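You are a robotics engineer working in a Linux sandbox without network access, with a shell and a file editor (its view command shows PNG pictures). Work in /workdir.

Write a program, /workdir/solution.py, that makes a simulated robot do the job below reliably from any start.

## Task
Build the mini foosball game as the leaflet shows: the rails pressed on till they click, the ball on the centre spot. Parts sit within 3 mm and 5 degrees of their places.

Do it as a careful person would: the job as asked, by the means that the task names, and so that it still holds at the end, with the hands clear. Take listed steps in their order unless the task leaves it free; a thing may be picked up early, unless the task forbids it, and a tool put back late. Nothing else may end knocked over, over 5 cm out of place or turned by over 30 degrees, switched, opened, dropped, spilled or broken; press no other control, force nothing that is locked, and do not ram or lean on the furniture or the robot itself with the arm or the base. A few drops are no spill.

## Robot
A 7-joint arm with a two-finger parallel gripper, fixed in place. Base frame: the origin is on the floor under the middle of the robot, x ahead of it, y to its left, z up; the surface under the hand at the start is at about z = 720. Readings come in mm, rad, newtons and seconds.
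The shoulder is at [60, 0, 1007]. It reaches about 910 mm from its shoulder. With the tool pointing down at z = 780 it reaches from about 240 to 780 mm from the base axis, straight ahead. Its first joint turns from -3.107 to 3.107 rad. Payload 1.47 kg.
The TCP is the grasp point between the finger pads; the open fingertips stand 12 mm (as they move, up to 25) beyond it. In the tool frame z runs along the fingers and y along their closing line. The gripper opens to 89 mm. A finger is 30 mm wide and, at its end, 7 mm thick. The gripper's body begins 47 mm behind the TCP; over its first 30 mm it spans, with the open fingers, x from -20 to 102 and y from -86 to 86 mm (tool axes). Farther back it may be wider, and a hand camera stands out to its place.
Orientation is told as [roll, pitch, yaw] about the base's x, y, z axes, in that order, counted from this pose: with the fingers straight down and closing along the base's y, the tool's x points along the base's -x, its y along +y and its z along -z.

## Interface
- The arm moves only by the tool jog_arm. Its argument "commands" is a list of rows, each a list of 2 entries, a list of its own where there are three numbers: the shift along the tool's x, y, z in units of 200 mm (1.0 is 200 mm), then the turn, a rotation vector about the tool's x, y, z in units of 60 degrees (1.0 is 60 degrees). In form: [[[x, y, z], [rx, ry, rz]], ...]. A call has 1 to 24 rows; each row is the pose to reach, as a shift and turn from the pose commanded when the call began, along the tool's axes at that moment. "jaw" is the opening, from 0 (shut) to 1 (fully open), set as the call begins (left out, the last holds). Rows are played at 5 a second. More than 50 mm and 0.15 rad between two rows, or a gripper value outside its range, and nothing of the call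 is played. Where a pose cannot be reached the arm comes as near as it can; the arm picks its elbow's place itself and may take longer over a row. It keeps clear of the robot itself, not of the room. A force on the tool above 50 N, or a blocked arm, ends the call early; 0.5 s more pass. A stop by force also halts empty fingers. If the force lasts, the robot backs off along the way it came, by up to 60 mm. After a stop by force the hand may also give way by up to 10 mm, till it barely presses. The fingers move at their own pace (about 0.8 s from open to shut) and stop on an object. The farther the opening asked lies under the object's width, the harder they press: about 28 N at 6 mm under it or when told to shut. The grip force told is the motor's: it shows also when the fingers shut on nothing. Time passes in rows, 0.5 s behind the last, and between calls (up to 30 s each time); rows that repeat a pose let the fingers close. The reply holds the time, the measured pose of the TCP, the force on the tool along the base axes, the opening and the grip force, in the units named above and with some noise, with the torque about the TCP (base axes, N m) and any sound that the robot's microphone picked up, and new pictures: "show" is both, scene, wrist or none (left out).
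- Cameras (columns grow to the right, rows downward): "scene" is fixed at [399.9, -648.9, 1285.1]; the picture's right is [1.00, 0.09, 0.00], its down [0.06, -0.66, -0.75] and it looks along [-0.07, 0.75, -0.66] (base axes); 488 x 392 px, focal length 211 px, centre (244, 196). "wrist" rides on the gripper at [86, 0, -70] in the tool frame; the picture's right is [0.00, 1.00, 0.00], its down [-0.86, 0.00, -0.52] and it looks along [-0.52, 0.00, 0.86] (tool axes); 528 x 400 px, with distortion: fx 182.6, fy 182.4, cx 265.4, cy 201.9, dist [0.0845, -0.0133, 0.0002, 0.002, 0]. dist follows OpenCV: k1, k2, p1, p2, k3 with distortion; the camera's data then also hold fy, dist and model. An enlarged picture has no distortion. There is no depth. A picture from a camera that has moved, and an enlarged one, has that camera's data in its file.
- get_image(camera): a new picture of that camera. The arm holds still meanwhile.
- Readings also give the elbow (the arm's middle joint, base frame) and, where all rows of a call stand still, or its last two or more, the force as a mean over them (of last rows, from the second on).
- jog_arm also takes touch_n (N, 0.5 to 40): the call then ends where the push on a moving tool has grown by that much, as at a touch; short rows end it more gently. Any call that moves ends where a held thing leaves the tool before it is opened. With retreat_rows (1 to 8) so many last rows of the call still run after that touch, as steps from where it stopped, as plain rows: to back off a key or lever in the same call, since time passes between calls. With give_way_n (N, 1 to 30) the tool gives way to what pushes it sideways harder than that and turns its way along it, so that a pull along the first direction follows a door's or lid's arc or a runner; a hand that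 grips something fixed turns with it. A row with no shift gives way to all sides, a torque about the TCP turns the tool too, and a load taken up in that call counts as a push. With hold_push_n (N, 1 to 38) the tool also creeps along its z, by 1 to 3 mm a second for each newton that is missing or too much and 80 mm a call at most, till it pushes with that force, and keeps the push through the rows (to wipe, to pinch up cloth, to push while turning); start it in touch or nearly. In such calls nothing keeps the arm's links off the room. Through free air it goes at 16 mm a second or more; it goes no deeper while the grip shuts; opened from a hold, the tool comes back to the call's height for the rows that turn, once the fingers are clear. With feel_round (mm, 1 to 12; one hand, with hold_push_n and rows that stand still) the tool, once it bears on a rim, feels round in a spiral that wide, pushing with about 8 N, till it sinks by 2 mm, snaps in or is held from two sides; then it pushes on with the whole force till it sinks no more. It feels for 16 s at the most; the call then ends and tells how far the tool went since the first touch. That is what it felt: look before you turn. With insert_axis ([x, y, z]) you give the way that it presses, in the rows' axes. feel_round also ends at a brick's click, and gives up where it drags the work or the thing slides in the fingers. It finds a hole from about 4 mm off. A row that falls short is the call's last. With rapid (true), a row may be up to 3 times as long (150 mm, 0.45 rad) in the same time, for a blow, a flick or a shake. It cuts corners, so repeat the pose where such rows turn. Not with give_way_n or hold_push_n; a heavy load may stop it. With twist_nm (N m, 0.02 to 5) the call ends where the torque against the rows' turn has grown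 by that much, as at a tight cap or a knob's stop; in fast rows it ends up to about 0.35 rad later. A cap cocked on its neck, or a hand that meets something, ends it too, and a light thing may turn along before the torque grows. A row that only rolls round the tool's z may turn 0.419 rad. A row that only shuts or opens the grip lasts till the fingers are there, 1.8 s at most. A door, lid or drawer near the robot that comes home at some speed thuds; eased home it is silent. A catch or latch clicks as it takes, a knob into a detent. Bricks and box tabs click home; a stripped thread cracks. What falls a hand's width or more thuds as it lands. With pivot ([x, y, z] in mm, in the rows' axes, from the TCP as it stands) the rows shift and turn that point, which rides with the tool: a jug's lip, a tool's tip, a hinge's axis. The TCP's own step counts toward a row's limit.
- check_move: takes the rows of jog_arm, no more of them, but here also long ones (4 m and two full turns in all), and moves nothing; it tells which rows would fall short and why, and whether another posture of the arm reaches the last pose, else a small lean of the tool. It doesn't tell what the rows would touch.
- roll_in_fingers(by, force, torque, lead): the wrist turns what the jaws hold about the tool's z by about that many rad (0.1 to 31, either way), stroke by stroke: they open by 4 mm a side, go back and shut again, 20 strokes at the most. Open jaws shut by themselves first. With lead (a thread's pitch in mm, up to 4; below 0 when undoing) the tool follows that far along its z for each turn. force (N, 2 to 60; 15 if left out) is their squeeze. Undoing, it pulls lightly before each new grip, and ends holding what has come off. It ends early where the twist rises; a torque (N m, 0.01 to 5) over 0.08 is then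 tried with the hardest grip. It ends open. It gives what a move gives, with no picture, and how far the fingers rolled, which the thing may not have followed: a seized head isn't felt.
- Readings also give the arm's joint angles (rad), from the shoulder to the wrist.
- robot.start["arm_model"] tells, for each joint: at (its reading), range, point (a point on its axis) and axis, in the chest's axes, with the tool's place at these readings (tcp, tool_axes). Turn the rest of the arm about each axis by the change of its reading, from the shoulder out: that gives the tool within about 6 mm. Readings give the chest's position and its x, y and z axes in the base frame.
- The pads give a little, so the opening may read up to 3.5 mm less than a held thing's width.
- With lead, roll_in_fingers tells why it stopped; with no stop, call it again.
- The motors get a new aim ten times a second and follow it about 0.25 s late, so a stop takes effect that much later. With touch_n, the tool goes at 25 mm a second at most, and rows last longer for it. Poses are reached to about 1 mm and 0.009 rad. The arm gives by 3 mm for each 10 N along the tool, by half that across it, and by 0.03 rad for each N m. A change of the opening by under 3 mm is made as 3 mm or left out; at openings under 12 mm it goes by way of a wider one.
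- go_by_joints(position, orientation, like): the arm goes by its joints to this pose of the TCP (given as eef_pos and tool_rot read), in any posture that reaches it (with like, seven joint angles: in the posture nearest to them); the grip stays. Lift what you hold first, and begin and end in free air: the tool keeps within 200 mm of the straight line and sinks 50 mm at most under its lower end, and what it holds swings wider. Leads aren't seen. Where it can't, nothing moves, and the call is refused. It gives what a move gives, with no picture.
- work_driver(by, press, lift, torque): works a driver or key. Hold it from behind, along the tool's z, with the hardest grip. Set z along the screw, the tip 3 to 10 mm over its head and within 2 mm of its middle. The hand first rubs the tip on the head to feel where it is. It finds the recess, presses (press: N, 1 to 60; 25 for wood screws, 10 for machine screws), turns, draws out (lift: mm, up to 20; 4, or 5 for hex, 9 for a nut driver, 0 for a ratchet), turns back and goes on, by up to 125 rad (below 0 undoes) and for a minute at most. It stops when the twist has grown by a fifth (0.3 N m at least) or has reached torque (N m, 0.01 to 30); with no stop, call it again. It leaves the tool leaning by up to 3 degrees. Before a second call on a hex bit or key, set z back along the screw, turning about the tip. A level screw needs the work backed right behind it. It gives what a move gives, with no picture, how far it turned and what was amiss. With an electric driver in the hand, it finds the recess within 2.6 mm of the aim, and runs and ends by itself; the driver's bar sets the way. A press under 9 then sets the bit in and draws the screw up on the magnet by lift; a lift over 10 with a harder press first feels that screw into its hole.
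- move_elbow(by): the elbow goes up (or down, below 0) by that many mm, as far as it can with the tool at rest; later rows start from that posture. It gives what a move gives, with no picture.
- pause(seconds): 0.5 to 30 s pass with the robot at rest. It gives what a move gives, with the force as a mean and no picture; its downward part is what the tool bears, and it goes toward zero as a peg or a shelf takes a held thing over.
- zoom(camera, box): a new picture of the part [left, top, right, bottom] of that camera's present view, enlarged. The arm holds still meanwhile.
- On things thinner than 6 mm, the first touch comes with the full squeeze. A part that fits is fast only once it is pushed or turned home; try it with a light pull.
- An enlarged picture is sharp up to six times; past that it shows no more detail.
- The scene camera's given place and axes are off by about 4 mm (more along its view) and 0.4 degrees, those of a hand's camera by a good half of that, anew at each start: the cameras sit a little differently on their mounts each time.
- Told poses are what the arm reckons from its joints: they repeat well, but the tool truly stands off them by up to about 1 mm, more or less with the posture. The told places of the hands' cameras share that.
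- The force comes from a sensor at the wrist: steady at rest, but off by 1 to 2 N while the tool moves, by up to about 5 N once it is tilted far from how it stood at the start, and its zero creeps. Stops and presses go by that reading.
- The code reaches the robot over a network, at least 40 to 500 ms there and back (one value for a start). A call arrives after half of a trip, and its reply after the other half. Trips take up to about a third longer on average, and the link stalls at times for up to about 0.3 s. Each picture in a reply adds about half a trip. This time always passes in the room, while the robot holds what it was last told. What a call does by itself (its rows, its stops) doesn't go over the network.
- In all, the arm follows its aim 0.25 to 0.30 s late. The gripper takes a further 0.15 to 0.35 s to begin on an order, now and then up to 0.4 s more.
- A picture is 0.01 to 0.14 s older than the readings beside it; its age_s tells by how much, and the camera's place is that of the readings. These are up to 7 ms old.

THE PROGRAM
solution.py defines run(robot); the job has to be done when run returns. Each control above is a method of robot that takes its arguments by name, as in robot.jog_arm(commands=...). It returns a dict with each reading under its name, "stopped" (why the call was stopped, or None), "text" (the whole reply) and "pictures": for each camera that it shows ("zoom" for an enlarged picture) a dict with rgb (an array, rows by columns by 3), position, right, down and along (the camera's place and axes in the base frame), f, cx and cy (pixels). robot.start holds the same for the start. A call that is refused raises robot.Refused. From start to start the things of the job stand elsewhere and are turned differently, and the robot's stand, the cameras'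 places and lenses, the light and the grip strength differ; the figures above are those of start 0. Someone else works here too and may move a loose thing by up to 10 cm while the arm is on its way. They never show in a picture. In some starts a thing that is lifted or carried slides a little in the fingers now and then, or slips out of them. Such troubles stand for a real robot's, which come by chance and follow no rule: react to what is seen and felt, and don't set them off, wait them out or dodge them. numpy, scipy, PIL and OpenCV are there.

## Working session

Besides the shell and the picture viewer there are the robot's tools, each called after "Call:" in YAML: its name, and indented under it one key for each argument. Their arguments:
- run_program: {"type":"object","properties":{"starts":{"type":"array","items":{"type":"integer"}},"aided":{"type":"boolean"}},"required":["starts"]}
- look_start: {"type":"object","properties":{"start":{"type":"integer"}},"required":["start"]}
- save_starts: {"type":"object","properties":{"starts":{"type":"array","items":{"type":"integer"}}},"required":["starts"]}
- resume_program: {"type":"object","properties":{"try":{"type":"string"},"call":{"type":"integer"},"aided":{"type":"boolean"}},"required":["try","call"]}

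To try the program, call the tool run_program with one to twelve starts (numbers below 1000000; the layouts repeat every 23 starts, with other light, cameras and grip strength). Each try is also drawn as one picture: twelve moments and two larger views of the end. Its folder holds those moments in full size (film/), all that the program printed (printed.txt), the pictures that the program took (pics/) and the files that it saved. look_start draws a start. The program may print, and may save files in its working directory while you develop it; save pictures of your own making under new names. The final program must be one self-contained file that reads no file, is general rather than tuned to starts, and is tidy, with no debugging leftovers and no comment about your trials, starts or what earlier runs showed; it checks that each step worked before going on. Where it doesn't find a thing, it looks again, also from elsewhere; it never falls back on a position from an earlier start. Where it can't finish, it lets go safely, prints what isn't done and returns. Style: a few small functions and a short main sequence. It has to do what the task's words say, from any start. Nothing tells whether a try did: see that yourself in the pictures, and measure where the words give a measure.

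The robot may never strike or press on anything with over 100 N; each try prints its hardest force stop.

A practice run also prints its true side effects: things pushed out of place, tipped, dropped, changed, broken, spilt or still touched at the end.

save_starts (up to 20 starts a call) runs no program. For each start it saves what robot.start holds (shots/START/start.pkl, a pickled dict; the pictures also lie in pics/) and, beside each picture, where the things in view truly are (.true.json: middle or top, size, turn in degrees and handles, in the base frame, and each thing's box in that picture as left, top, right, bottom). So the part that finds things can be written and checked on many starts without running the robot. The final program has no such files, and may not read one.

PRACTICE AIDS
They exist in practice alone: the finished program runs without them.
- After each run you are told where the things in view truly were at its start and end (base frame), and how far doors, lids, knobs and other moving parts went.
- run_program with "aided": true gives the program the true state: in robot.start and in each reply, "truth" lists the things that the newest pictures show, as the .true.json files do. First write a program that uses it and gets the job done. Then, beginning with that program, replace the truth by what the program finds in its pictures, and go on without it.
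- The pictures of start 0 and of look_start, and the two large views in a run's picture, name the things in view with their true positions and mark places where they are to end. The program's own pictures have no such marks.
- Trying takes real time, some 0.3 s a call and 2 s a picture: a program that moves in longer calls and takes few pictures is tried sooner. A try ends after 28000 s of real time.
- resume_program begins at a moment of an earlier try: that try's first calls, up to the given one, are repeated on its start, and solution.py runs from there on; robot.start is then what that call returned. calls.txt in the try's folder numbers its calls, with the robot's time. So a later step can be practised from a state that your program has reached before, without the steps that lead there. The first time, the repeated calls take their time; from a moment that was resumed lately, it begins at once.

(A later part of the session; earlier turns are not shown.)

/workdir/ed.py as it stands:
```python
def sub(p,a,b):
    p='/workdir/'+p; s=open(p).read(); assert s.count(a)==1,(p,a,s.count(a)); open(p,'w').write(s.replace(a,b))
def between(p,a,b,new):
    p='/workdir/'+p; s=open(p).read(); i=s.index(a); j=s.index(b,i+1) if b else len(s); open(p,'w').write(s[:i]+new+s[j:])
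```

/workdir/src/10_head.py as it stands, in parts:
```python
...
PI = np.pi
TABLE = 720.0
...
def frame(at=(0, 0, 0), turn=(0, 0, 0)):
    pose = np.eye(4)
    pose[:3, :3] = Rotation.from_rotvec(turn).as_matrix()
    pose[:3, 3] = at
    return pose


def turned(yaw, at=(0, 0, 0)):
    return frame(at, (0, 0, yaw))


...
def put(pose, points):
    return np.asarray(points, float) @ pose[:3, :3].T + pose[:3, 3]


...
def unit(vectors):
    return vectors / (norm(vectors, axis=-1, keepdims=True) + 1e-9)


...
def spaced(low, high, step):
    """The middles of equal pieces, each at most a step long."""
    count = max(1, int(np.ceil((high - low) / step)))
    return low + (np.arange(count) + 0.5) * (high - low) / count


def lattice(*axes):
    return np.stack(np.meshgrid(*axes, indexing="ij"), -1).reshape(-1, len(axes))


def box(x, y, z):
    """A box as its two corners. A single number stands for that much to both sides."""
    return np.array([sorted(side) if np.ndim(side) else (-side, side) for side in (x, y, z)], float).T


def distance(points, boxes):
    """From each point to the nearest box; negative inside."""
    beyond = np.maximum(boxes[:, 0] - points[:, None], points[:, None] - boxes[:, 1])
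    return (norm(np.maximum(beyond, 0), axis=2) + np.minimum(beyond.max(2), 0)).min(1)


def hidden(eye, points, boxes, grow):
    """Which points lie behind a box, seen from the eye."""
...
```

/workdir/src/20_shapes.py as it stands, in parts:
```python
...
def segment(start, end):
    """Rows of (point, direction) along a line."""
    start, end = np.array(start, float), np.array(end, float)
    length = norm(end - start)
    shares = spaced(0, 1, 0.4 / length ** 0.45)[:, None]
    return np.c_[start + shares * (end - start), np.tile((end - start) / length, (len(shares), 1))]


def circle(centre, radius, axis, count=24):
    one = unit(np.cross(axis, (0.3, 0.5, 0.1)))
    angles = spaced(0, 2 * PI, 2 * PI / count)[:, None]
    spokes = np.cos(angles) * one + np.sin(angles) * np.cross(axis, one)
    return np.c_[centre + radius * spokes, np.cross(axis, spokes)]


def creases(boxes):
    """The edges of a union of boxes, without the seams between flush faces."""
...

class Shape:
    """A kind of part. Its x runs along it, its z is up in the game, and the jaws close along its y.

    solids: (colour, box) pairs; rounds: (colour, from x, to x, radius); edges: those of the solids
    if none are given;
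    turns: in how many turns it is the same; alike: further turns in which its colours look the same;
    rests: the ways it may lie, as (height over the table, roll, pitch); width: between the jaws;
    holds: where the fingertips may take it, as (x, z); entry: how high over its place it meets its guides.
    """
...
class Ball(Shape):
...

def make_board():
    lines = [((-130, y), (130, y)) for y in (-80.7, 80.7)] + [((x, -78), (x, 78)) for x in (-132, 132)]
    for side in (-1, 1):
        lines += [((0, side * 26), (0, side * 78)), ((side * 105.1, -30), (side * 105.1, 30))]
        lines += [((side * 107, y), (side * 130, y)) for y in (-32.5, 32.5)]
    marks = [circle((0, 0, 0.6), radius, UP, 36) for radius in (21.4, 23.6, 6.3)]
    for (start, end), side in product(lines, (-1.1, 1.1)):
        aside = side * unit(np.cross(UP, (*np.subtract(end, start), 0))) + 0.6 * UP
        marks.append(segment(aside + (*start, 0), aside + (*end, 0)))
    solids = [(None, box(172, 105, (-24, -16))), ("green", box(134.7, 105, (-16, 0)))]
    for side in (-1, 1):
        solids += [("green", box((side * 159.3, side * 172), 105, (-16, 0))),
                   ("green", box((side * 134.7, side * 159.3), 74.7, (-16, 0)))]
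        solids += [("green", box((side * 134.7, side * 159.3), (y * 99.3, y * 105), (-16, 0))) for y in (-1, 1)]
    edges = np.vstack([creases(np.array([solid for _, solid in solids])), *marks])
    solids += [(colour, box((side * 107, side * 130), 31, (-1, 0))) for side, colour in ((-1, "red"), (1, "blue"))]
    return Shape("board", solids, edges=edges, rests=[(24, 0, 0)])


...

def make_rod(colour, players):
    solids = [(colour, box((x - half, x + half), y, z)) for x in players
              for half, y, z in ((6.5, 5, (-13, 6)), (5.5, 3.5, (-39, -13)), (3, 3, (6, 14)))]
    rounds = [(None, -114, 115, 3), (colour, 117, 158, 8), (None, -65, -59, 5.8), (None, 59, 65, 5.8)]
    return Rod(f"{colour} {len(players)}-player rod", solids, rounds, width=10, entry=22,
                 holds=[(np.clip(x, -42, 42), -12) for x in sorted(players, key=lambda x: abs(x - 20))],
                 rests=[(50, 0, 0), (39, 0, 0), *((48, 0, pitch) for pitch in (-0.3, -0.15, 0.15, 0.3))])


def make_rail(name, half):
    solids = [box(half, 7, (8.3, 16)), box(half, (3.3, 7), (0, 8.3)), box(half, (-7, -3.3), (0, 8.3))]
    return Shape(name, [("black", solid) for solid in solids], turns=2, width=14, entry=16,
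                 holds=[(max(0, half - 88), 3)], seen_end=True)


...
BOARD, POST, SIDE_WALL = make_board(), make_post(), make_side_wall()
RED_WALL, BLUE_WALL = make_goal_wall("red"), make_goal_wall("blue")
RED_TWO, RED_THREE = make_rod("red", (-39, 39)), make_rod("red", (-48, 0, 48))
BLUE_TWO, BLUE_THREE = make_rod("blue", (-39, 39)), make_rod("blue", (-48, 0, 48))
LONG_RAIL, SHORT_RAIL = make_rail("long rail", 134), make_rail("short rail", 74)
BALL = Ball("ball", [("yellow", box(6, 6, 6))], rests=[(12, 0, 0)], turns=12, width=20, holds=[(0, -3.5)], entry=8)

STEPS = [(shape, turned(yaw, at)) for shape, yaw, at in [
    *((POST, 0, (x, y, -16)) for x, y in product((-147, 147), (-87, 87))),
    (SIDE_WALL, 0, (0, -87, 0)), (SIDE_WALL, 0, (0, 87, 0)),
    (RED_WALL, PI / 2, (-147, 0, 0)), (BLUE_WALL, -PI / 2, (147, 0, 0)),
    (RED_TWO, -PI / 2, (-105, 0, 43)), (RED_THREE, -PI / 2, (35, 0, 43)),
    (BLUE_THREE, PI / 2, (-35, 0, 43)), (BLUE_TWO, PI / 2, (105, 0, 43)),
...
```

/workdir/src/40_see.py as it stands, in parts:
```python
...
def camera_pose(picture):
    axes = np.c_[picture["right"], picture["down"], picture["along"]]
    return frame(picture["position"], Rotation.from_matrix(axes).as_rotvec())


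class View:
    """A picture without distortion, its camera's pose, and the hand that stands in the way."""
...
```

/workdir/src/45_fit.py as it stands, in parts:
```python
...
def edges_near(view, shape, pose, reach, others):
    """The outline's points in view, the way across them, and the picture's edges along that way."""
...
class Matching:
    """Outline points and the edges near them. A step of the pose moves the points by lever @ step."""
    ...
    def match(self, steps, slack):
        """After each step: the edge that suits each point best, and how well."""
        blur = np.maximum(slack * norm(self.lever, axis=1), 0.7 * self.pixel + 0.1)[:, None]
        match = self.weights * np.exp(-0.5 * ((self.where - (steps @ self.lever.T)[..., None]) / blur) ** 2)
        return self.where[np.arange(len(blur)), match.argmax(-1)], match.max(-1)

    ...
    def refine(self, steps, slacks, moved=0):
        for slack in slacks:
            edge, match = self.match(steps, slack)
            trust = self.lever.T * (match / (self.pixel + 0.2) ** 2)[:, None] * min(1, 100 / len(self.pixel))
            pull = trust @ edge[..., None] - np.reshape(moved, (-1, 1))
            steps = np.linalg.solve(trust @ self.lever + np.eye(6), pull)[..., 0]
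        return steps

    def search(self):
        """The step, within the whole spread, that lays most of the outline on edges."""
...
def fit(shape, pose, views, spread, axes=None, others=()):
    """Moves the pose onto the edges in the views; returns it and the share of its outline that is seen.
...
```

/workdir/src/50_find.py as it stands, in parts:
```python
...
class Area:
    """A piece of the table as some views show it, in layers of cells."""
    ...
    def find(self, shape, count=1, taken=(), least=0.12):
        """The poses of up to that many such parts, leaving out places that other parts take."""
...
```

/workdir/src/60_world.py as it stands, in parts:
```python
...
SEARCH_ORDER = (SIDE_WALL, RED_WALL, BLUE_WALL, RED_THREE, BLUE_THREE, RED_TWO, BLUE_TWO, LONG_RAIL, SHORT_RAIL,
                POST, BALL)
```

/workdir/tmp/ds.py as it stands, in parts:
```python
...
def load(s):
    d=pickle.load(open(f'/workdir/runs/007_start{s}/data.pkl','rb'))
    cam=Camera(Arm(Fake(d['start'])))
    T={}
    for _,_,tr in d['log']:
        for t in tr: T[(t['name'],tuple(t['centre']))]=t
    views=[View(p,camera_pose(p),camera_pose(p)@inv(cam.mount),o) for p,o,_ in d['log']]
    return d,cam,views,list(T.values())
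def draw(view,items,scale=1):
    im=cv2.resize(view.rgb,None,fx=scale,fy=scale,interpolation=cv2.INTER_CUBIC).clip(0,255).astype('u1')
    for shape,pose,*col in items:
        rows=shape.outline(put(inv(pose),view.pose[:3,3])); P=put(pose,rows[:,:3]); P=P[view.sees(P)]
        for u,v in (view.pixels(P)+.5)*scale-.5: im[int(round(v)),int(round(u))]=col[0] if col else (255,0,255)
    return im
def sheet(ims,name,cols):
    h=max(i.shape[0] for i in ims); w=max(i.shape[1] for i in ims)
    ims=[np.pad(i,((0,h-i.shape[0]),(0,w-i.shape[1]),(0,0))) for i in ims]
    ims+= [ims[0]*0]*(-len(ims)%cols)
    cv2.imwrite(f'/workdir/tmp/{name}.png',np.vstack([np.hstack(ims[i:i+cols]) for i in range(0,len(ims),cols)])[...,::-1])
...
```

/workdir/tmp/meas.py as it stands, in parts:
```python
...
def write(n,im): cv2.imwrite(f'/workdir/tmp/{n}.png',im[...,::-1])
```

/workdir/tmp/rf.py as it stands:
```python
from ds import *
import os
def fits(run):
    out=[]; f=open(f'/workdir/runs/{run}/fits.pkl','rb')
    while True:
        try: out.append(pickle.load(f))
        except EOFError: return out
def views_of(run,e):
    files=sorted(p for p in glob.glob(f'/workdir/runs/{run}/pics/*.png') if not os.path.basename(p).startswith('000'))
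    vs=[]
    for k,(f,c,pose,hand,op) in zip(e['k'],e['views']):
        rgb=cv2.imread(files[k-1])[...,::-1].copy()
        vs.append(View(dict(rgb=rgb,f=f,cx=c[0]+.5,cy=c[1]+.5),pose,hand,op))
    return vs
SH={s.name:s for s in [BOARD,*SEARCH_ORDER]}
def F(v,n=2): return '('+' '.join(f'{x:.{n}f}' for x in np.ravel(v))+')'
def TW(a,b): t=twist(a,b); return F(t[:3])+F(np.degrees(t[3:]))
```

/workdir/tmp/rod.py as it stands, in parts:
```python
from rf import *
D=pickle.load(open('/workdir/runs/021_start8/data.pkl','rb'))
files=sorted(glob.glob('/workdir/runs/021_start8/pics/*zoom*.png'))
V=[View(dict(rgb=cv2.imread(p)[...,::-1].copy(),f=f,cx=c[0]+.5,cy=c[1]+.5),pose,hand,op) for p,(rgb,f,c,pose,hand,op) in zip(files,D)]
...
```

View /workdir/tmp/rod.png

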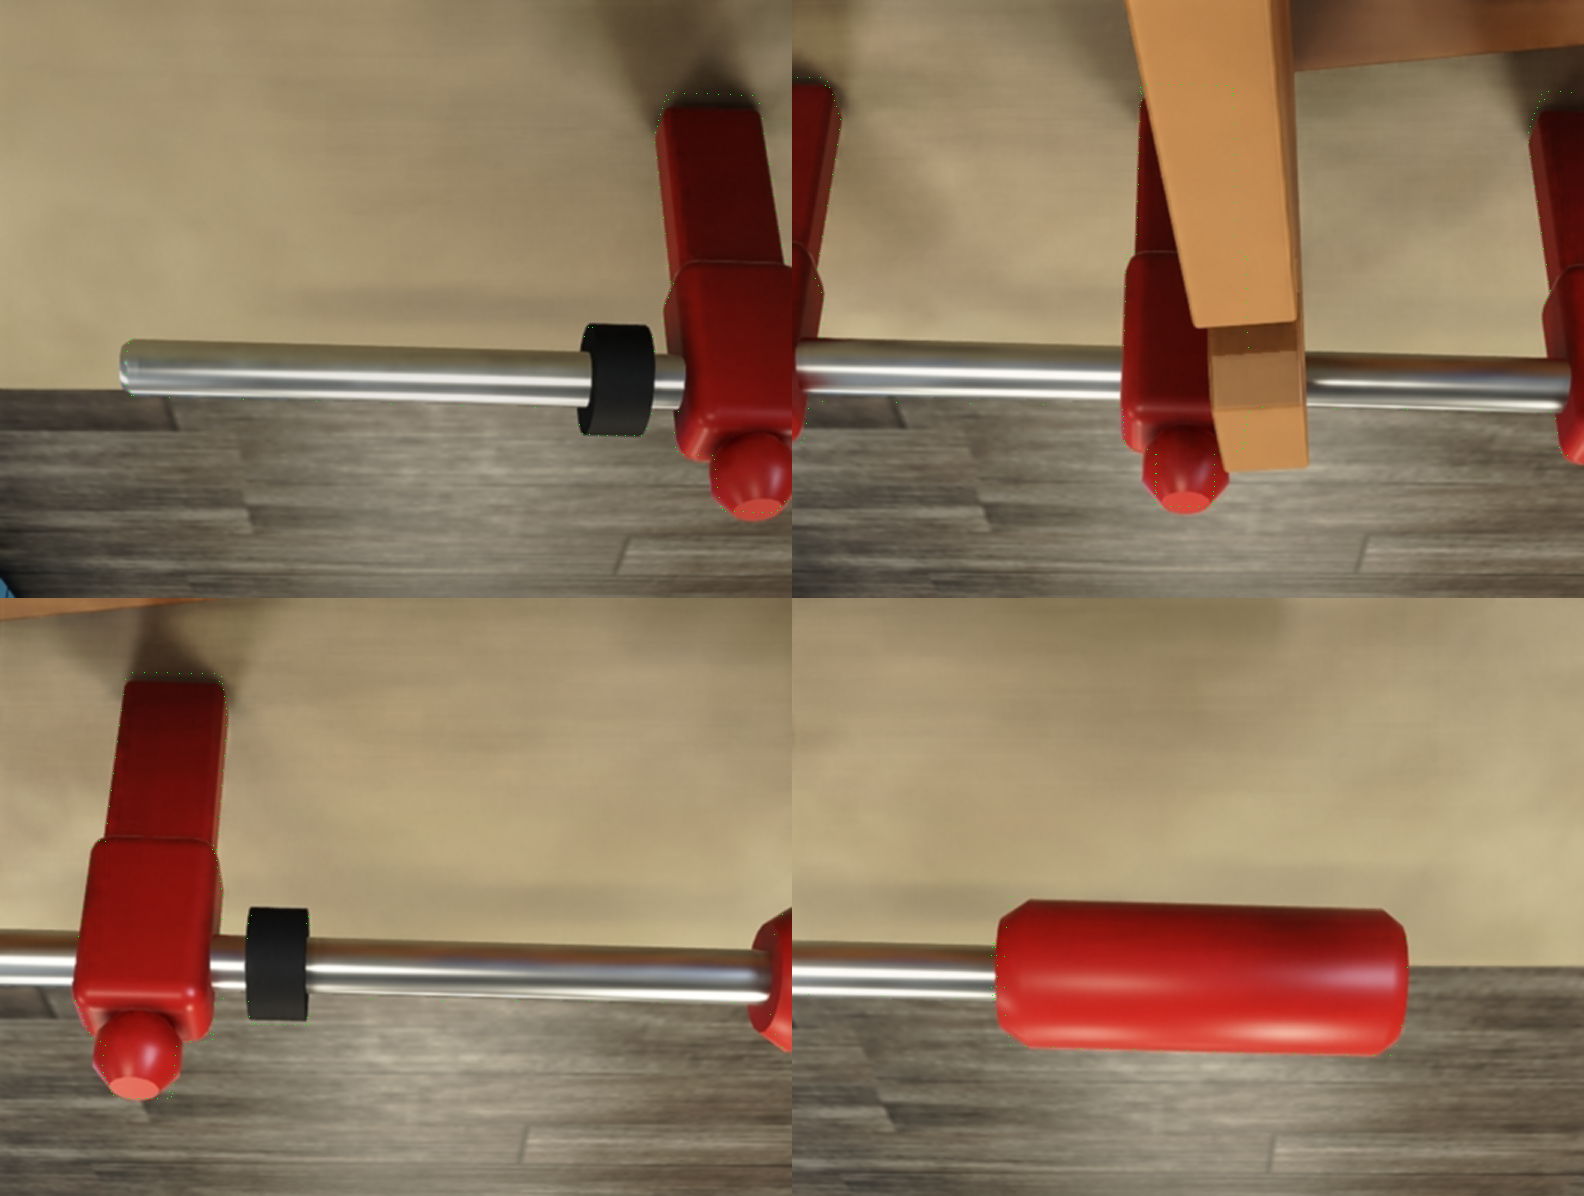

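```bash
cd /workdir && cp -r src src_019 && python3 - <<'EOF'
from ed import *
between('src/20_shapes.py','class Shape:','def make_board','''def lathe(profile, axis=0):
    """Points on a turned body, from pairs of (place along the axis, radius)."""
    return np.vstack([circle(np.eye(3)[axis] * at, radius, np.eye(3)[axis], 20)[:, :3] for at, radius in profile])


def rounded(solid, radius):
    """Points on a box with rounded edges."""
    ways = unit(lattice(*[(0, 1)] * 3)[1:])
    return np.vstack([np.where(signs, solid[1] + radius * (ways - 1), solid[0] - radius * (ways - 1))
                      for signs in product((0, 1), repeat=3)])


class Shape:
    """A kind of part. Its x runs along it, its z is up in the game, and the jaws close along its y.

    solids: (colour, box) pairs; edges: those of the solids if none are given;
    turns: in how many turns it is the same; alike: further turns in which its colours look the same;
    rests: the ways it may lie, as (height over the table, roll, pitch); width: between the jaws;
    holds: where the fingertips may take it, as (x, z); entry: how high over its place it meets its guides.
    """

    def __init__(self, name, solids=(), edges=None, turns=1, alike=(), rests=((0, 0, 0),),
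                 width=6, holds=(), entry=68, seen_end=False):
        self.flips, self.between_posts = (PI,) if seen_end else (0, PI), "wall" in name or "rail" in name
        self.name, self.width, self.holds, self.entry = name, width, holds, entry
        self.rests = [frame((0, 0, TABLE + height), (roll, pitch, 0)) for height, roll, pitch in rests]
        self.alike = [turned(angle) for angle in (0, *alike)]
        self.twins = [turned(2 * PI * k / turns) for k in range(turns)]
        self.solids, self.boxes = solids, np.array([solid for _, solid in solids])
        self.edges = creases(self.boxes) if edges is None else edges
        self.size = norm(self.edges[:, :3], axis=1).max()
        self.corners = lattice(*np.c_[self.boxes[:, 0].min(0), self.boxes[:, 1].max(0)])
        self.filling = np.vstack([lattice(*(spaced(*side, 9) for side in solid.T)) for solid in self.boxes])

    def probes(self, rest):
        """Groups of (colour, sign, points) for a way to lie: just inside and just beside each colour."""
        random, probes = np.random.default_rng(0), []
        ways = np.tile([(1, 0, 0), (-1, 0, 0), (0, 1, 0), (0, -1, 0)], (10, 1)) @ rest[:3, :3]
        for colour in sorted({colour for colour, _ in self.solids if colour}):
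            own = np.array([solid for name, solid in self.solids if name == colour])
            sizes = np.prod(own[:, 1] - own[:, 0], axis=1)
            pairs = []
            for way, (low, high) in zip(ways, own[random.choice(len(own), len(ways), p=sizes / sizes.sum())]):
                ray = low + random.uniform(0.25, 0.75, 3) * (high - low) + np.arange(-3, 400)[:, None] * way
                gaps = distance(ray, own)
                out = np.argmax(gaps > 7)
                pairs.append((ray[np.flatnonzero(gaps[:out] < 0)[-1] - 3], ray[out]))
            probes += [(colour, sign, np.array(points)) for sign, points in zip((1, -1), zip(*pairs))]
        return probes

    def play(self, shift):
        """The spread of a pose on the table; a rod may also lie aslant, and roll."""
        turn = min(0.25, 1.5 * shift / np.ptp(self.edges[:, 0]))
        return (shift, shift, shift, 0.1, 1.5 * turn, turn) if "rod" in self.name else (shift, shift, 0, 0, 0, turn)

    def outline(self, eye):
        return self.edges[~hidden(eye, self.edges[:, :3], self.boxes, -0.1)]


class Rounded(Shape):
    """A part without sharp edges, made of (colour, points on a convex body) pairs."""

    def __init__(self, name, bodies, **features):
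        self.bodies = [points for _, points in bodies]
        margins = [np.sort(np.ptp(points, axis=0))[1] * 0.15 for points in self.bodies]
        cores = [(colour, np.array([points.min(0) + margin, points.max(0) - margin]))
                 for (colour, points), margin in zip(bodies, margins)]
        super().__init__(name, cores, **features)

    def outline(self, eye):
        rows = []
        for points in self.bodies:
            ahead = unit(points.mean(0) - eye)
            one = unit(np.cross(ahead, (0.3, 0.5, 0.1)))
            rays = (points - eye) @ np.c_[one, np.cross(ahead, one), ahead]
            loop = points[cv2.convexHull(np.float32(rays[:, :2] / rays[:, 2:]), returnPoints=False).ravel()]
            rows += [segment(*ends) for ends in zip(loop, np.roll(loop, 1, 0))]
        rows = np.vstack(rows)
        return rows[~hidden(eye, rows[:, :3], self.boxes, 0)]


''')
between('src/20_shapes.py','def make_rod','def make_rail','''RP = dict(x0=-115, h0=115, h1=159, hc=3, hr=6, c0=59, c1=65, cr=6, bx=7, by=5, b0=-13, b1=6, br=1.7, lx=5.5, ly=3.5,
          l0=-39, lr=1, e1=15, e0=11, er=4.5, p2=39, p3=48)


def make_rod(colour, players):
    p = type("P", (), RP)
    players = (-p.p2, p.p2) if len(players) == 2 else (-p.p3, 0, p.p3)
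    player = [rounded(box(p.bx, p.by, (p.b0, p.b1)), p.br), rounded(box(p.lx, p.ly, (p.l0, p.b0)), p.lr),
              lathe([(p.e0 - 3.5, 3), (p.e0 - 1, p.er), (p.e0 + 1, p.er), (p.e1, 2.5)], 2)]
    bodies = [(colour, points + (x, 0, 0)) for x in players for points in player]
    bodies += [(None, lathe([(side * p.c0, p.cr), (side * p.c1, p.cr)])) for side in (-1, 1)]
    bodies += [(None, lathe([(p.x0, 3), (p.h0, 3)])),
               (colour, lathe([(p.h0, p.hr), (p.h0 + p.hc, 8), (p.h1 - p.hc, 8), (p.h1, p.hr)]))]
    return Rounded(f"{colour} {len(players)}-player rod", bodies, width=10, entry=22,
                   holds=[(np.clip(x, -42, 42), -12) for x in sorted(players, key=lambda x: abs(x - 20))],
                   rests=[(50, 0, 0), (39, 0, 0), *((48, 0, pitch) for pitch in (-0.3, -0.15, 0.15, 0.3))])


''')
sub('src/20_shapes.py','''BALL = Ball("ball", [("yellow", box(6, 6, 6))], rests=[(12, 0, 0)], turns=12, width=20, holds=[(0, -3.5)], entry=8)''',
'''BALL = Rounded("ball", [("yellow", lathe([(10 * np.cos(angle), 10 * np.sin(angle)) for angle in spaced(0, PI, 0.2)], 2))],
               rests=[(12, 0, 0)], turns=12, width=20, holds=[(0, -3.5)], entry=8)''')
EOF
cat > tmp/rodfit.py <<'EOF'
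from rf import *
import time
D=pickle.load(open('/workdir/runs/021_start8/data.pkl','rb'))
files=sorted(glob.glob('/workdir/runs/021_start8/pics/*zoom*.png'))
V=[View(dict(rgb=cv2.imread(p)[...,::-1].copy(),f=f,cx=c[0]+.5,cy=c[1]+.5),pose,hand,op) for p,(rgb,f,c,pose,hand,op) in zip(files,D)]
P=turned(np.radians(-92),(540,559,747))@turned(-PI/2)@frame((-22,0,12))
cases=[[3,fit(RED_THREE,P,[v],(5,5,3,0,0.01,0.02))[0],[v],()] for v in V[:1]+V[2:]]*1
for run in ('019_start30','019_start28'):
    best={}
    for e in fits(run):
        if 'rod' in e['shape'] and e['got'][1]>best.get(e['n'],(0,))[0]: best[e['n']]=(e['got'][1],e)
    for s,e in list(best.values())[::2]:
        cases.append([2 if '2' in e['shape'] else 3,e['got'][0],views_of(run,e),e['others']])
print(len(cases))
def shapes(): return {2:make_rod('red',(1,2)),3:make_rod('red',(1,2,3))}
def refit():
    S=shapes()
    for c in cases: c[1],s=fit(S[c[0]],c[1],c[2],(2,1,2,0.02,0.015,0.005),None,c[3]); print(round(s,2),end=' ')
    print()
def score():
    S=shapes(); tot=0
    for k,(n,pose,views,others) in enumerate(cases):
        f=[edges_near(v,S[n],pose,1.0,others) for v in views]
        points,across,*edges=map(np.concatenate,zip(*filter(None,f)))
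        across=across@pose[:3,:3]
        m=Matching(np.c_[across,np.cross(put(inv(pose),points),across)]*np.array((2,1,2,.02,.015,.005)),*edges)
        st=m.refine(np.zeros((1,6)),(0.1,0.05,0))
        tot+=m.match(st,0.1)[1].mean()*(3 if k<3 else 1)
    return tot
refit()
for step in (1,0.5,0.25):
    for k in RP:
        base=score()
        for sg in (1,-1):
            moved=False
            while True:
                d=sg*step*(0.5 if k in('cr','er','br','lr','bx','by','lx','ly') else 1)
                RP[k]+=d; s=score()
                if s>base+0.003: base=s; moved=True
                else: RP[k]-=d; break
            if moved: break
    print(round(base,2),RP,flush=True); refit()
S=shapes()
sheet([draw(c[2][0],[(S[c[0]],c[1],(0,255,0))],1) for c in cases[:3]+cases[5:11]],'rod',3)
EOF
cd tmp && time python3 rodfit.py
```

```text
26
0.6 0.7 0.72 0.62 0.45 0.45 0.65 0.63 0.65 0.59 0.65 0.65 0.55 0.57 0.59 0.43 0.42 0.64 0.55 0.44 0.57 0.61 0.63 0.63 0.61 0.57 
19.89 {'x0': -114, 'h0': 115, 'h1': 159, 'hc': 3, 'hr': 6, 'c0': 59, 'c1': 65, 'cr': 6.0, 'bx': 7.0, 'by': 5.0, 'b0': -14, 'b1': 7, 'br': 2.2, 'lx': 5.5, 'ly': 3.0, 'l0': -38, 'lr': 1.0, 'e1': 15, 'e0': 11, 'er': 4.5, 'p2': 39, 'p3': 48}
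0.67 0.75 0.72 0.65 0.42 0.45 0.68 0.66 0.69 0.64 0.67 0.7 0.54 0.58 0.63 0.45 0.42 0.66 0.65 0.48 0.6 0.64 0.63 0.66 0.61 0.59 
20.75 {'x0': -114.5, 'h0': 115.0, 'h1': 158.5, 'hc': 3.0, 'hr': 6.0, 'c0': 59.0, 'c1': 65.0, 'cr': 5.75, 'bx': 7.0, 'by': 5.0, 'b0': -14.0, 'b1': 7.5, 'br': 2.2, 'lx': 6.0, 'ly': 3.0, 'l0': -38.0, 'lr': 1.0, 'e1': 15.0, 'e0': 11.0, 'er': 4.75, 'p2': 40.0, 'p3': 48.0}
0.71 0.75 0.73 0.71 0.52 0.5 0.69 0.68 0.69 0.66 0.68 0.73 0.56 0.63 0.69 0.51 0.5 0.68 0.68 0.55 0.63 0.66 0.63 0.7 0.65 0.63 
21.53 {'x0': -114.25, 'h0': 115.0, 'h1': 158.25, 'hc': 2.75, 'hr': 6.0, 'c0': 59.0, 'c1': 65.0, 'cr': 5.875, 'bx': 7.0, 'by': 5.125, 'b0': -14.0, 'b1': 7.25, 'br': 2.2, 'lx': 5.875, 'ly': 3.0, 'l0': -38.0, 'lr': 1.0, 'e1': 15.25, 'e0': 11.25, 'er': 4.75, 'p2': 40.0, 'p3': 48.0}
0.77 0.76 0.73 0.71 0.53 0.52 0.67 0.68 0.69 0.66 0.68 0.73 0.58 0.64 0.69 0.54 0.52 0.68 0.72 0.55 0.64 0.66 0.64 0.7 0.69 0.64 
real	2m40.562s
user	2m50.950s
sys	0m0.335s
```

```bash
cd /workdir && python3 - <<'EOF'
from ed import *
between('src/20_shapes.py','RP = dict','def make_rod','''RP = dict(x0=-114.3, h0=115, h1=158, hc=2.7, hr=6, c0=59, c1=65, cr=6, bx=7, by=5, b0=-14, b1=7.3, br=2.2, lx=6, ly=3,
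          l0=-38, lr=1, e1=15.3, e0=11.3, er=4.75, p2=40, p3=48)


''')
EOF
cd tmp && sed -i 's/for step in (1,0.5,0.25)/for step in (0.6,0.3)/' rodfit.py && python3 rodfit.py
```

```text
26
0.75 0.78 0.73 0.7 0.51 0.51 0.67 0.68 0.68 0.66 0.67 0.71 0.6 0.65 0.68 0.52 0.5 0.67 0.68 0.51 0.62 0.65 0.63 0.69 0.68 0.64 
21.49 {'x0': -114.3, 'h0': 115.0, 'h1': 158.0, 'hc': 2.7, 'hr': 6.0, 'c0': 59.0, 'c1': 65.0, 'cr': 6.0, 'bx': 7.0, 'by': 5.0, 'b0': -14.0, 'b1': 7.9, 'br': 2.2, 'lx': 6.0, 'ly': 3.0, 'l0': -38.0, 'lr': 1.0, 'e1': 15.3, 'e0': 11.3, 'er': 4.75, 'p2': 40.0, 'p3': 48.0}
0.75 0.77 0.73 0.7 0.53 0.53 0.68 0.69 0.68 0.66 0.68 0.72 0.61 0.65 0.69 0.53 0.52 0.67 0.7 0.53 0.63 0.65 0.64 0.69 0.69 0.64 
21.59 {'x0': -114.6, 'h0': 115.0, 'h1': 158.3, 'hc': 2.7, 'hr': 6.0, 'c0': 59.0, 'c1': 65.0, 'cr': 6.0, 'bx': 7.0, 'by': 5.0, 'b0': -14.0, 'b1': 7.600000000000001, 'br': 2.2, 'lx': 6.0, 'ly': 3.0, 'l0': -38.0, 'lr': 0.9999999999999999, 'e1': 15.3, 'e0': 11.3, 'er': 4.6, 'p2': 40.0, 'p3': 48.0}
0.78 0.81 0.74 0.71 0.52 0.5 0.68 0.68 0.69 0.65 0.68 0.72 0.6 0.64 0.68 0.53 0.51 0.67 0.69 0.52 0.62 0.65 0.65 0.69 0.69 0.64 
```

View /workdir/tmp/rod.png

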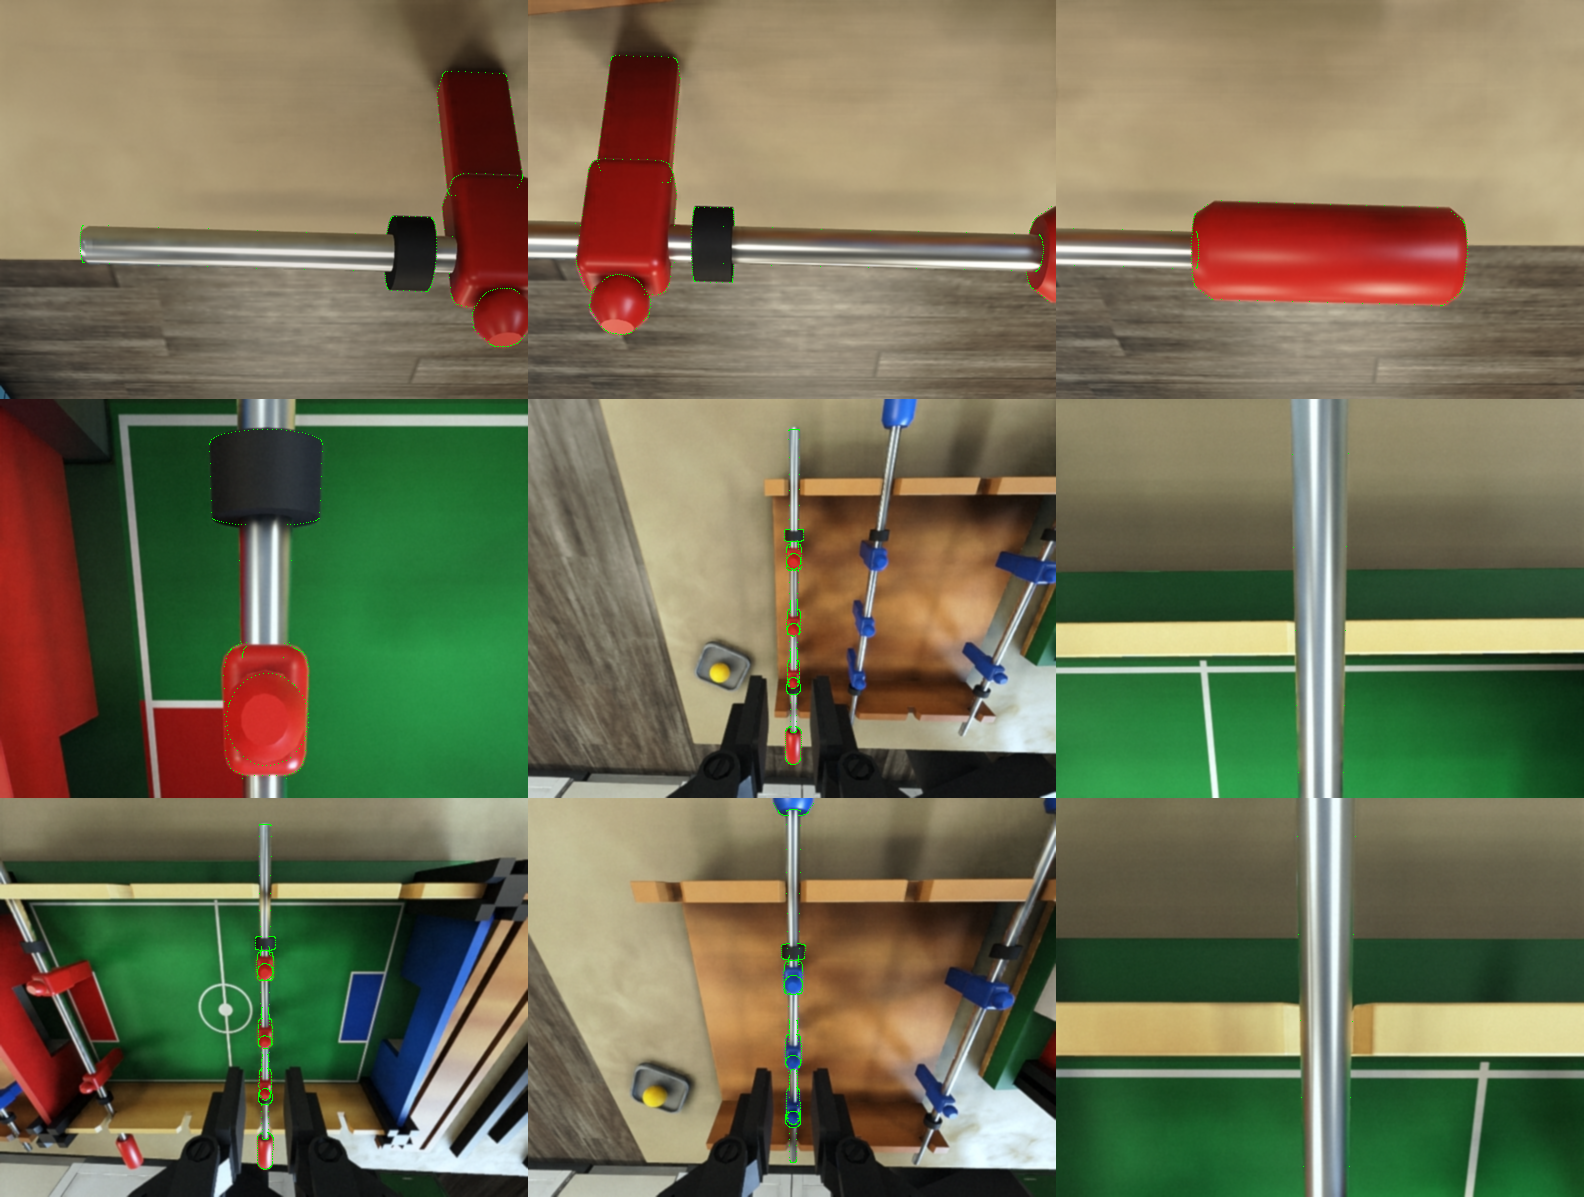

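```bash
cd /workdir && python3 - <<'EOF'
from ed import *
between('src/20_shapes.py','RP = dict','def make_rail','''def make_rod(colour, players):
    player = [rounded(box(7, 5, (-14, 7.7)), 2.2), rounded(box(6, 3, (-38, -14)), 1),
              lathe([(7.8, 3), (10.3, 4.6), (12.3, 4.6), (15.3, 2.5)], 2)]
    bodies = [(colour, points + (x, 0, 0)) for x in players for points in player]
    bodies += [(None, lathe([(side * 59, 6), (side * 65, 6)])) for side in (-1, 1)]
    bodies += [(None, lathe([(-114.6, 3), (115, 3)])), (colour, lathe([(115, 6), (117.7, 8), (155.6, 8), (158.3, 6)]))]
    return Rounded(f"{colour} {len(players)}-player rod", bodies, width=10, entry=22,
                   holds=[(np.clip(x, -42, 42), -12) for x in sorted(players, key=lambda x: abs(x - 20))],
                   rests=[(49, 0, 0), (38, 0, 0), *((47, 0, pitch) for pitch in (-0.3, -0.15, 0.15, 0.3))])


''')
s=open('src/20_shapes.py').read().replace('(-39, 39)','(-40, 40)'); open('src/20_shapes.py','w').write(s)
EOF
ls runs/019_start32/pics | head -30 | tr '\n' ' '; cat runs/019_start32/pics/$(ls runs/019_start32/pics | grep zoom.json | head -1); grep -E 'SURVEY|CAL' runs/019_start32/log.txt; cat tmp/t3.py
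```

```text
000_scene.json 000_scene.png 000_wrist.json 000_wrist.png 002_scene.json 002_scene.png 006_zoom.json 006_zoom.png 010_zoom.json 010_zoom.png 014_zoom.json 014_zoom.png 017_zoom.json 017_zoom.png 021_zoom.json 021_zoom.png 024_zoom.json 024_zoom.png 028_zoom.json 028_zoom.png 031_zoom.json 031_zoom.png 033_zoom.json 033_zoom.png 036_zoom.json 036_zoom.png 038_zoom.json 038_zoom.png 041_zoom.json 041_zoom.png {"position": [618.8, 265.8, 1099.2], "right": [0.428, -0.9038, 0.0032], "down": [-0.7744, -0.3648, 0.5171], "along": [-0.4662, -0.2237, -0.856], "f": 256.5, "cx": 266.9, "cy": 264.2, "age_s": 0.08}[18 45] CAL (87.14 -0.74 -72.44) (-0.42453 -0.42496 1.52935) (505.5 217.5 744.3)
[48 102] SURVEY missing ['long rail']
import sys,time; sys.path.insert(0,'/workdir/tmp')
from ds import *
cal=pickle.load(open('/workdir/tmp/cal.pkl','rb'))
ims=[]
for s in [int(a) for a in sys.argv[1:]] or STARTS:
    d,cam,views,T=load(s); X,B=cal[s]
    for v in views: v.pose=v.pose@X
    t0=time.time()
    near=-np.sign(B[:3,1]@(B[:3,3]-cam.arm.shoulder))
    A=Area(views[5:15],B@frame((0,near*70,0)),(680,290))
    taken=[(BOARD.boxes,B)]; items=[]
    print('==',s,end=' ')
    L=((SIDE_WALL,2),(RED_WALL,1),(BLUE_WALL,1),(RED_THREE,1),(BLUE_THREE,1),(RED_TWO,1),(BLUE_TWO,1),(LONG_RAIL,2),(SHORT_RAIL,2),(POST,4),(BALL,1))
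    for least in (.3,.12):
      for sh,n in L:
        n-=sum(a is sh for a,_ in items)
        if not n: continue
        F=A.find(sh,n,taken,least); taken+=[(sh.boxes,p) for p in F]; items+=[(sh,p) for p in F]
        ok=[r for r,p,*_ in A.debug if any(p is f for f in F)]
        other=[r for r,p,*_ in A.debug if not overlaps(sh,p,[(sh.boxes,f) for f in F])]
        if least<.2: print(f"{sh.name[:6]} {min(ok+[9]):.2f}/{max(other+[0]):.2f}",end='; ')
    for sh,n in L:
        F=[p for a,p in items if a is sh]
        tr=[t for t in T if t['name'] in NAMES and NAMES[t['name']] is sh]
        miss=[t for t in tr if not any(apart(sh,p,tpose(t))<8 or (sh is BALL and norm(p[:3,3]-t['centre'])<5) for p in F)]
        if miss or len(F)<n: print('MISS',sh.name,len(F),[t['tilt'] for t in miss],np.degrees(np.arcsin([p[2,0] for p in F])).round(),end='; ')
    print('t',round(time.time()-t0))
    ims+=[draw(views[i],items) for i in (6,8,12)]
sheet(ims,'o',3)
```

```bash
cd /workdir && cat >> tmp/rf.py <<'EOF'
def pics(run,a,b,opening=89):
    """views of a run's zoom pictures with call numbers a..b"""
    log=open(f'/workdir/runs/{run}/log.txt').read()
    m=re.search(r'CAL \(([^)]*)\) \(([^)]*)\)',log); mount=frame(*[[float(x) for x in g.split()] for g in m.groups()])
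    import json
    first=json.load(open(f'/workdir/runs/{run}/pics/000_wrist.json'))
    told=frame((86,0,-70))@camera_pose(dict(position=(0,0,0),right=(0,1,0),down=(-0.857,0,-0.515),along=(-0.515,0,0.857)))
    out=[]
    for p in sorted(glob.glob(f'/workdir/runs/{run}/pics/*_zoom.png')):
        k=int(os.path.basename(p).split('_')[0])
        if a<=k<=b:
            j=json.load(open(p[:-3]+'json')); j['rgb']=cv2.imread(p)[...,::-1].copy()
            hand=camera_pose(j)@inv(told); v=View(j,hand@mount,hand,opening); v.k=k; out.append(v)
    return out
EOF
cd tmp && python3 - <<'EOF'
from rf import *
print([v.k for v in pics('019_start32',0,70)])
V=pics('019_start32',24,62)[:14]
B=turned(np.radians(-91),(505.5,217.5,744))
bench=B@frame((0,0,-24))
A=Area(V,bench@frame((0,-70,0)),(700,290)); taken=[(BOARD.boxes,B)]; items=[]
for least,sh in product((.3,.12),SEARCH_ORDER):
    n=sum(k is sh for k,_ in STEPS)-sum(a is sh for a,_ in items)
    if n:
        Fd=A.find(sh,n,taken,least); taken+=[(sh.boxes,p) for p in Fd]; items+=[(sh,p) for p in Fd]
        if 'rail' in sh.name or least<.2: print(least,sh.name,[(round(r,2),F(p[:2,3],0),round(s,2)) for r,p,s,_ in A.debug])
sheet([draw(V[i],items) for i in (4,5,6,7,8,9)],'o',3)
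EOF
```

```text
[6, 10, 14, 17, 21, 24, 28, 31, 33, 36, 38, 41, 43, 47, 50, 52, 55, 57, 60, 62, 65, 67]
0.3 long rail [(np.float64(0.33), '(432 -167)', np.float64(0.66)), (np.float64(0.2), '(296 -204)', np.float64(0.45)), (np.float64(0.13), '(418 -333)', np.float64(0.49)), (np.float64(0.12), '(362 -168)', np.float64(0.45)), (np.float64(0.11), '(419 -222)', np.float64(0.48)), (np.float64(0.07), '(557 -418)', np.float64(0.48))]
0.3 short rail [(np.float64(0.35), '(476 -310)', np.float64(0.76)), (np.float64(0.32), '(356 -210)', np.float64(0.72)), (np.float64(0.15), '(550 -482)', np.float64(0.44)), (np.float64(0.11), '(312 -206)', np.float64(0.43)), (np.float64(0.09), '(636 -439)', np.float64(0.49)), (np.float64(0.09), '(282 115)', np.float64(0.42))]
0.12 side wall [(np.float64(0.28), '(488 -28)', np.float64(0.55)), (np.float64(0.21), '(486 -72)', np.float64(0.45)), (np.float64(0.08), '(486 -81)', np.float64(0.28)), (np.float64(0.07), '(488 -45)', np.float64(0.34)), (np.float64(0.06), '(453 -27)', np.float64(0.3)), (np.float64(0.05), '(495 -25)', np.float64(0.28))]
0.12 red goal wall [(np.float64(0.29), '(352 98)', np.float64(0.62)), (np.float64(0.29), '(352 98)', np.float64(0.6)), (np.float64(0.02), '(341 -14)', np.float64(0.29)), (np.float64(0.0), '(420 517)', np.float64(0.29))]
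0.12 long rail [(np.float64(0.11), '(661 -492)', np.float64(0.41)), (np.float64(0.06), '(524 -426)', np.float64(0.43)), (np.float64(0.05), '(544 -359)', np.float64(0.41)), (np.float64(0.0), '(557 -419)', np.float64(0.48))]
0.12 corner post [(np.float64(0.3), '(282 102)', np.float64(0.6)), (np.float64(0.22), '(275 176)', np.float64(0.56)), (np.float64(0.1), '(544 -471)', np.float64(0.39)), (np.float64(0.07), '(626 -340)', np.float64(0.3)), (np.float64(0.04), '(533 -366)', np.float64(0.29)), (np.float64(-0.01), '(620 -469)', np.float64(0.3))]
```

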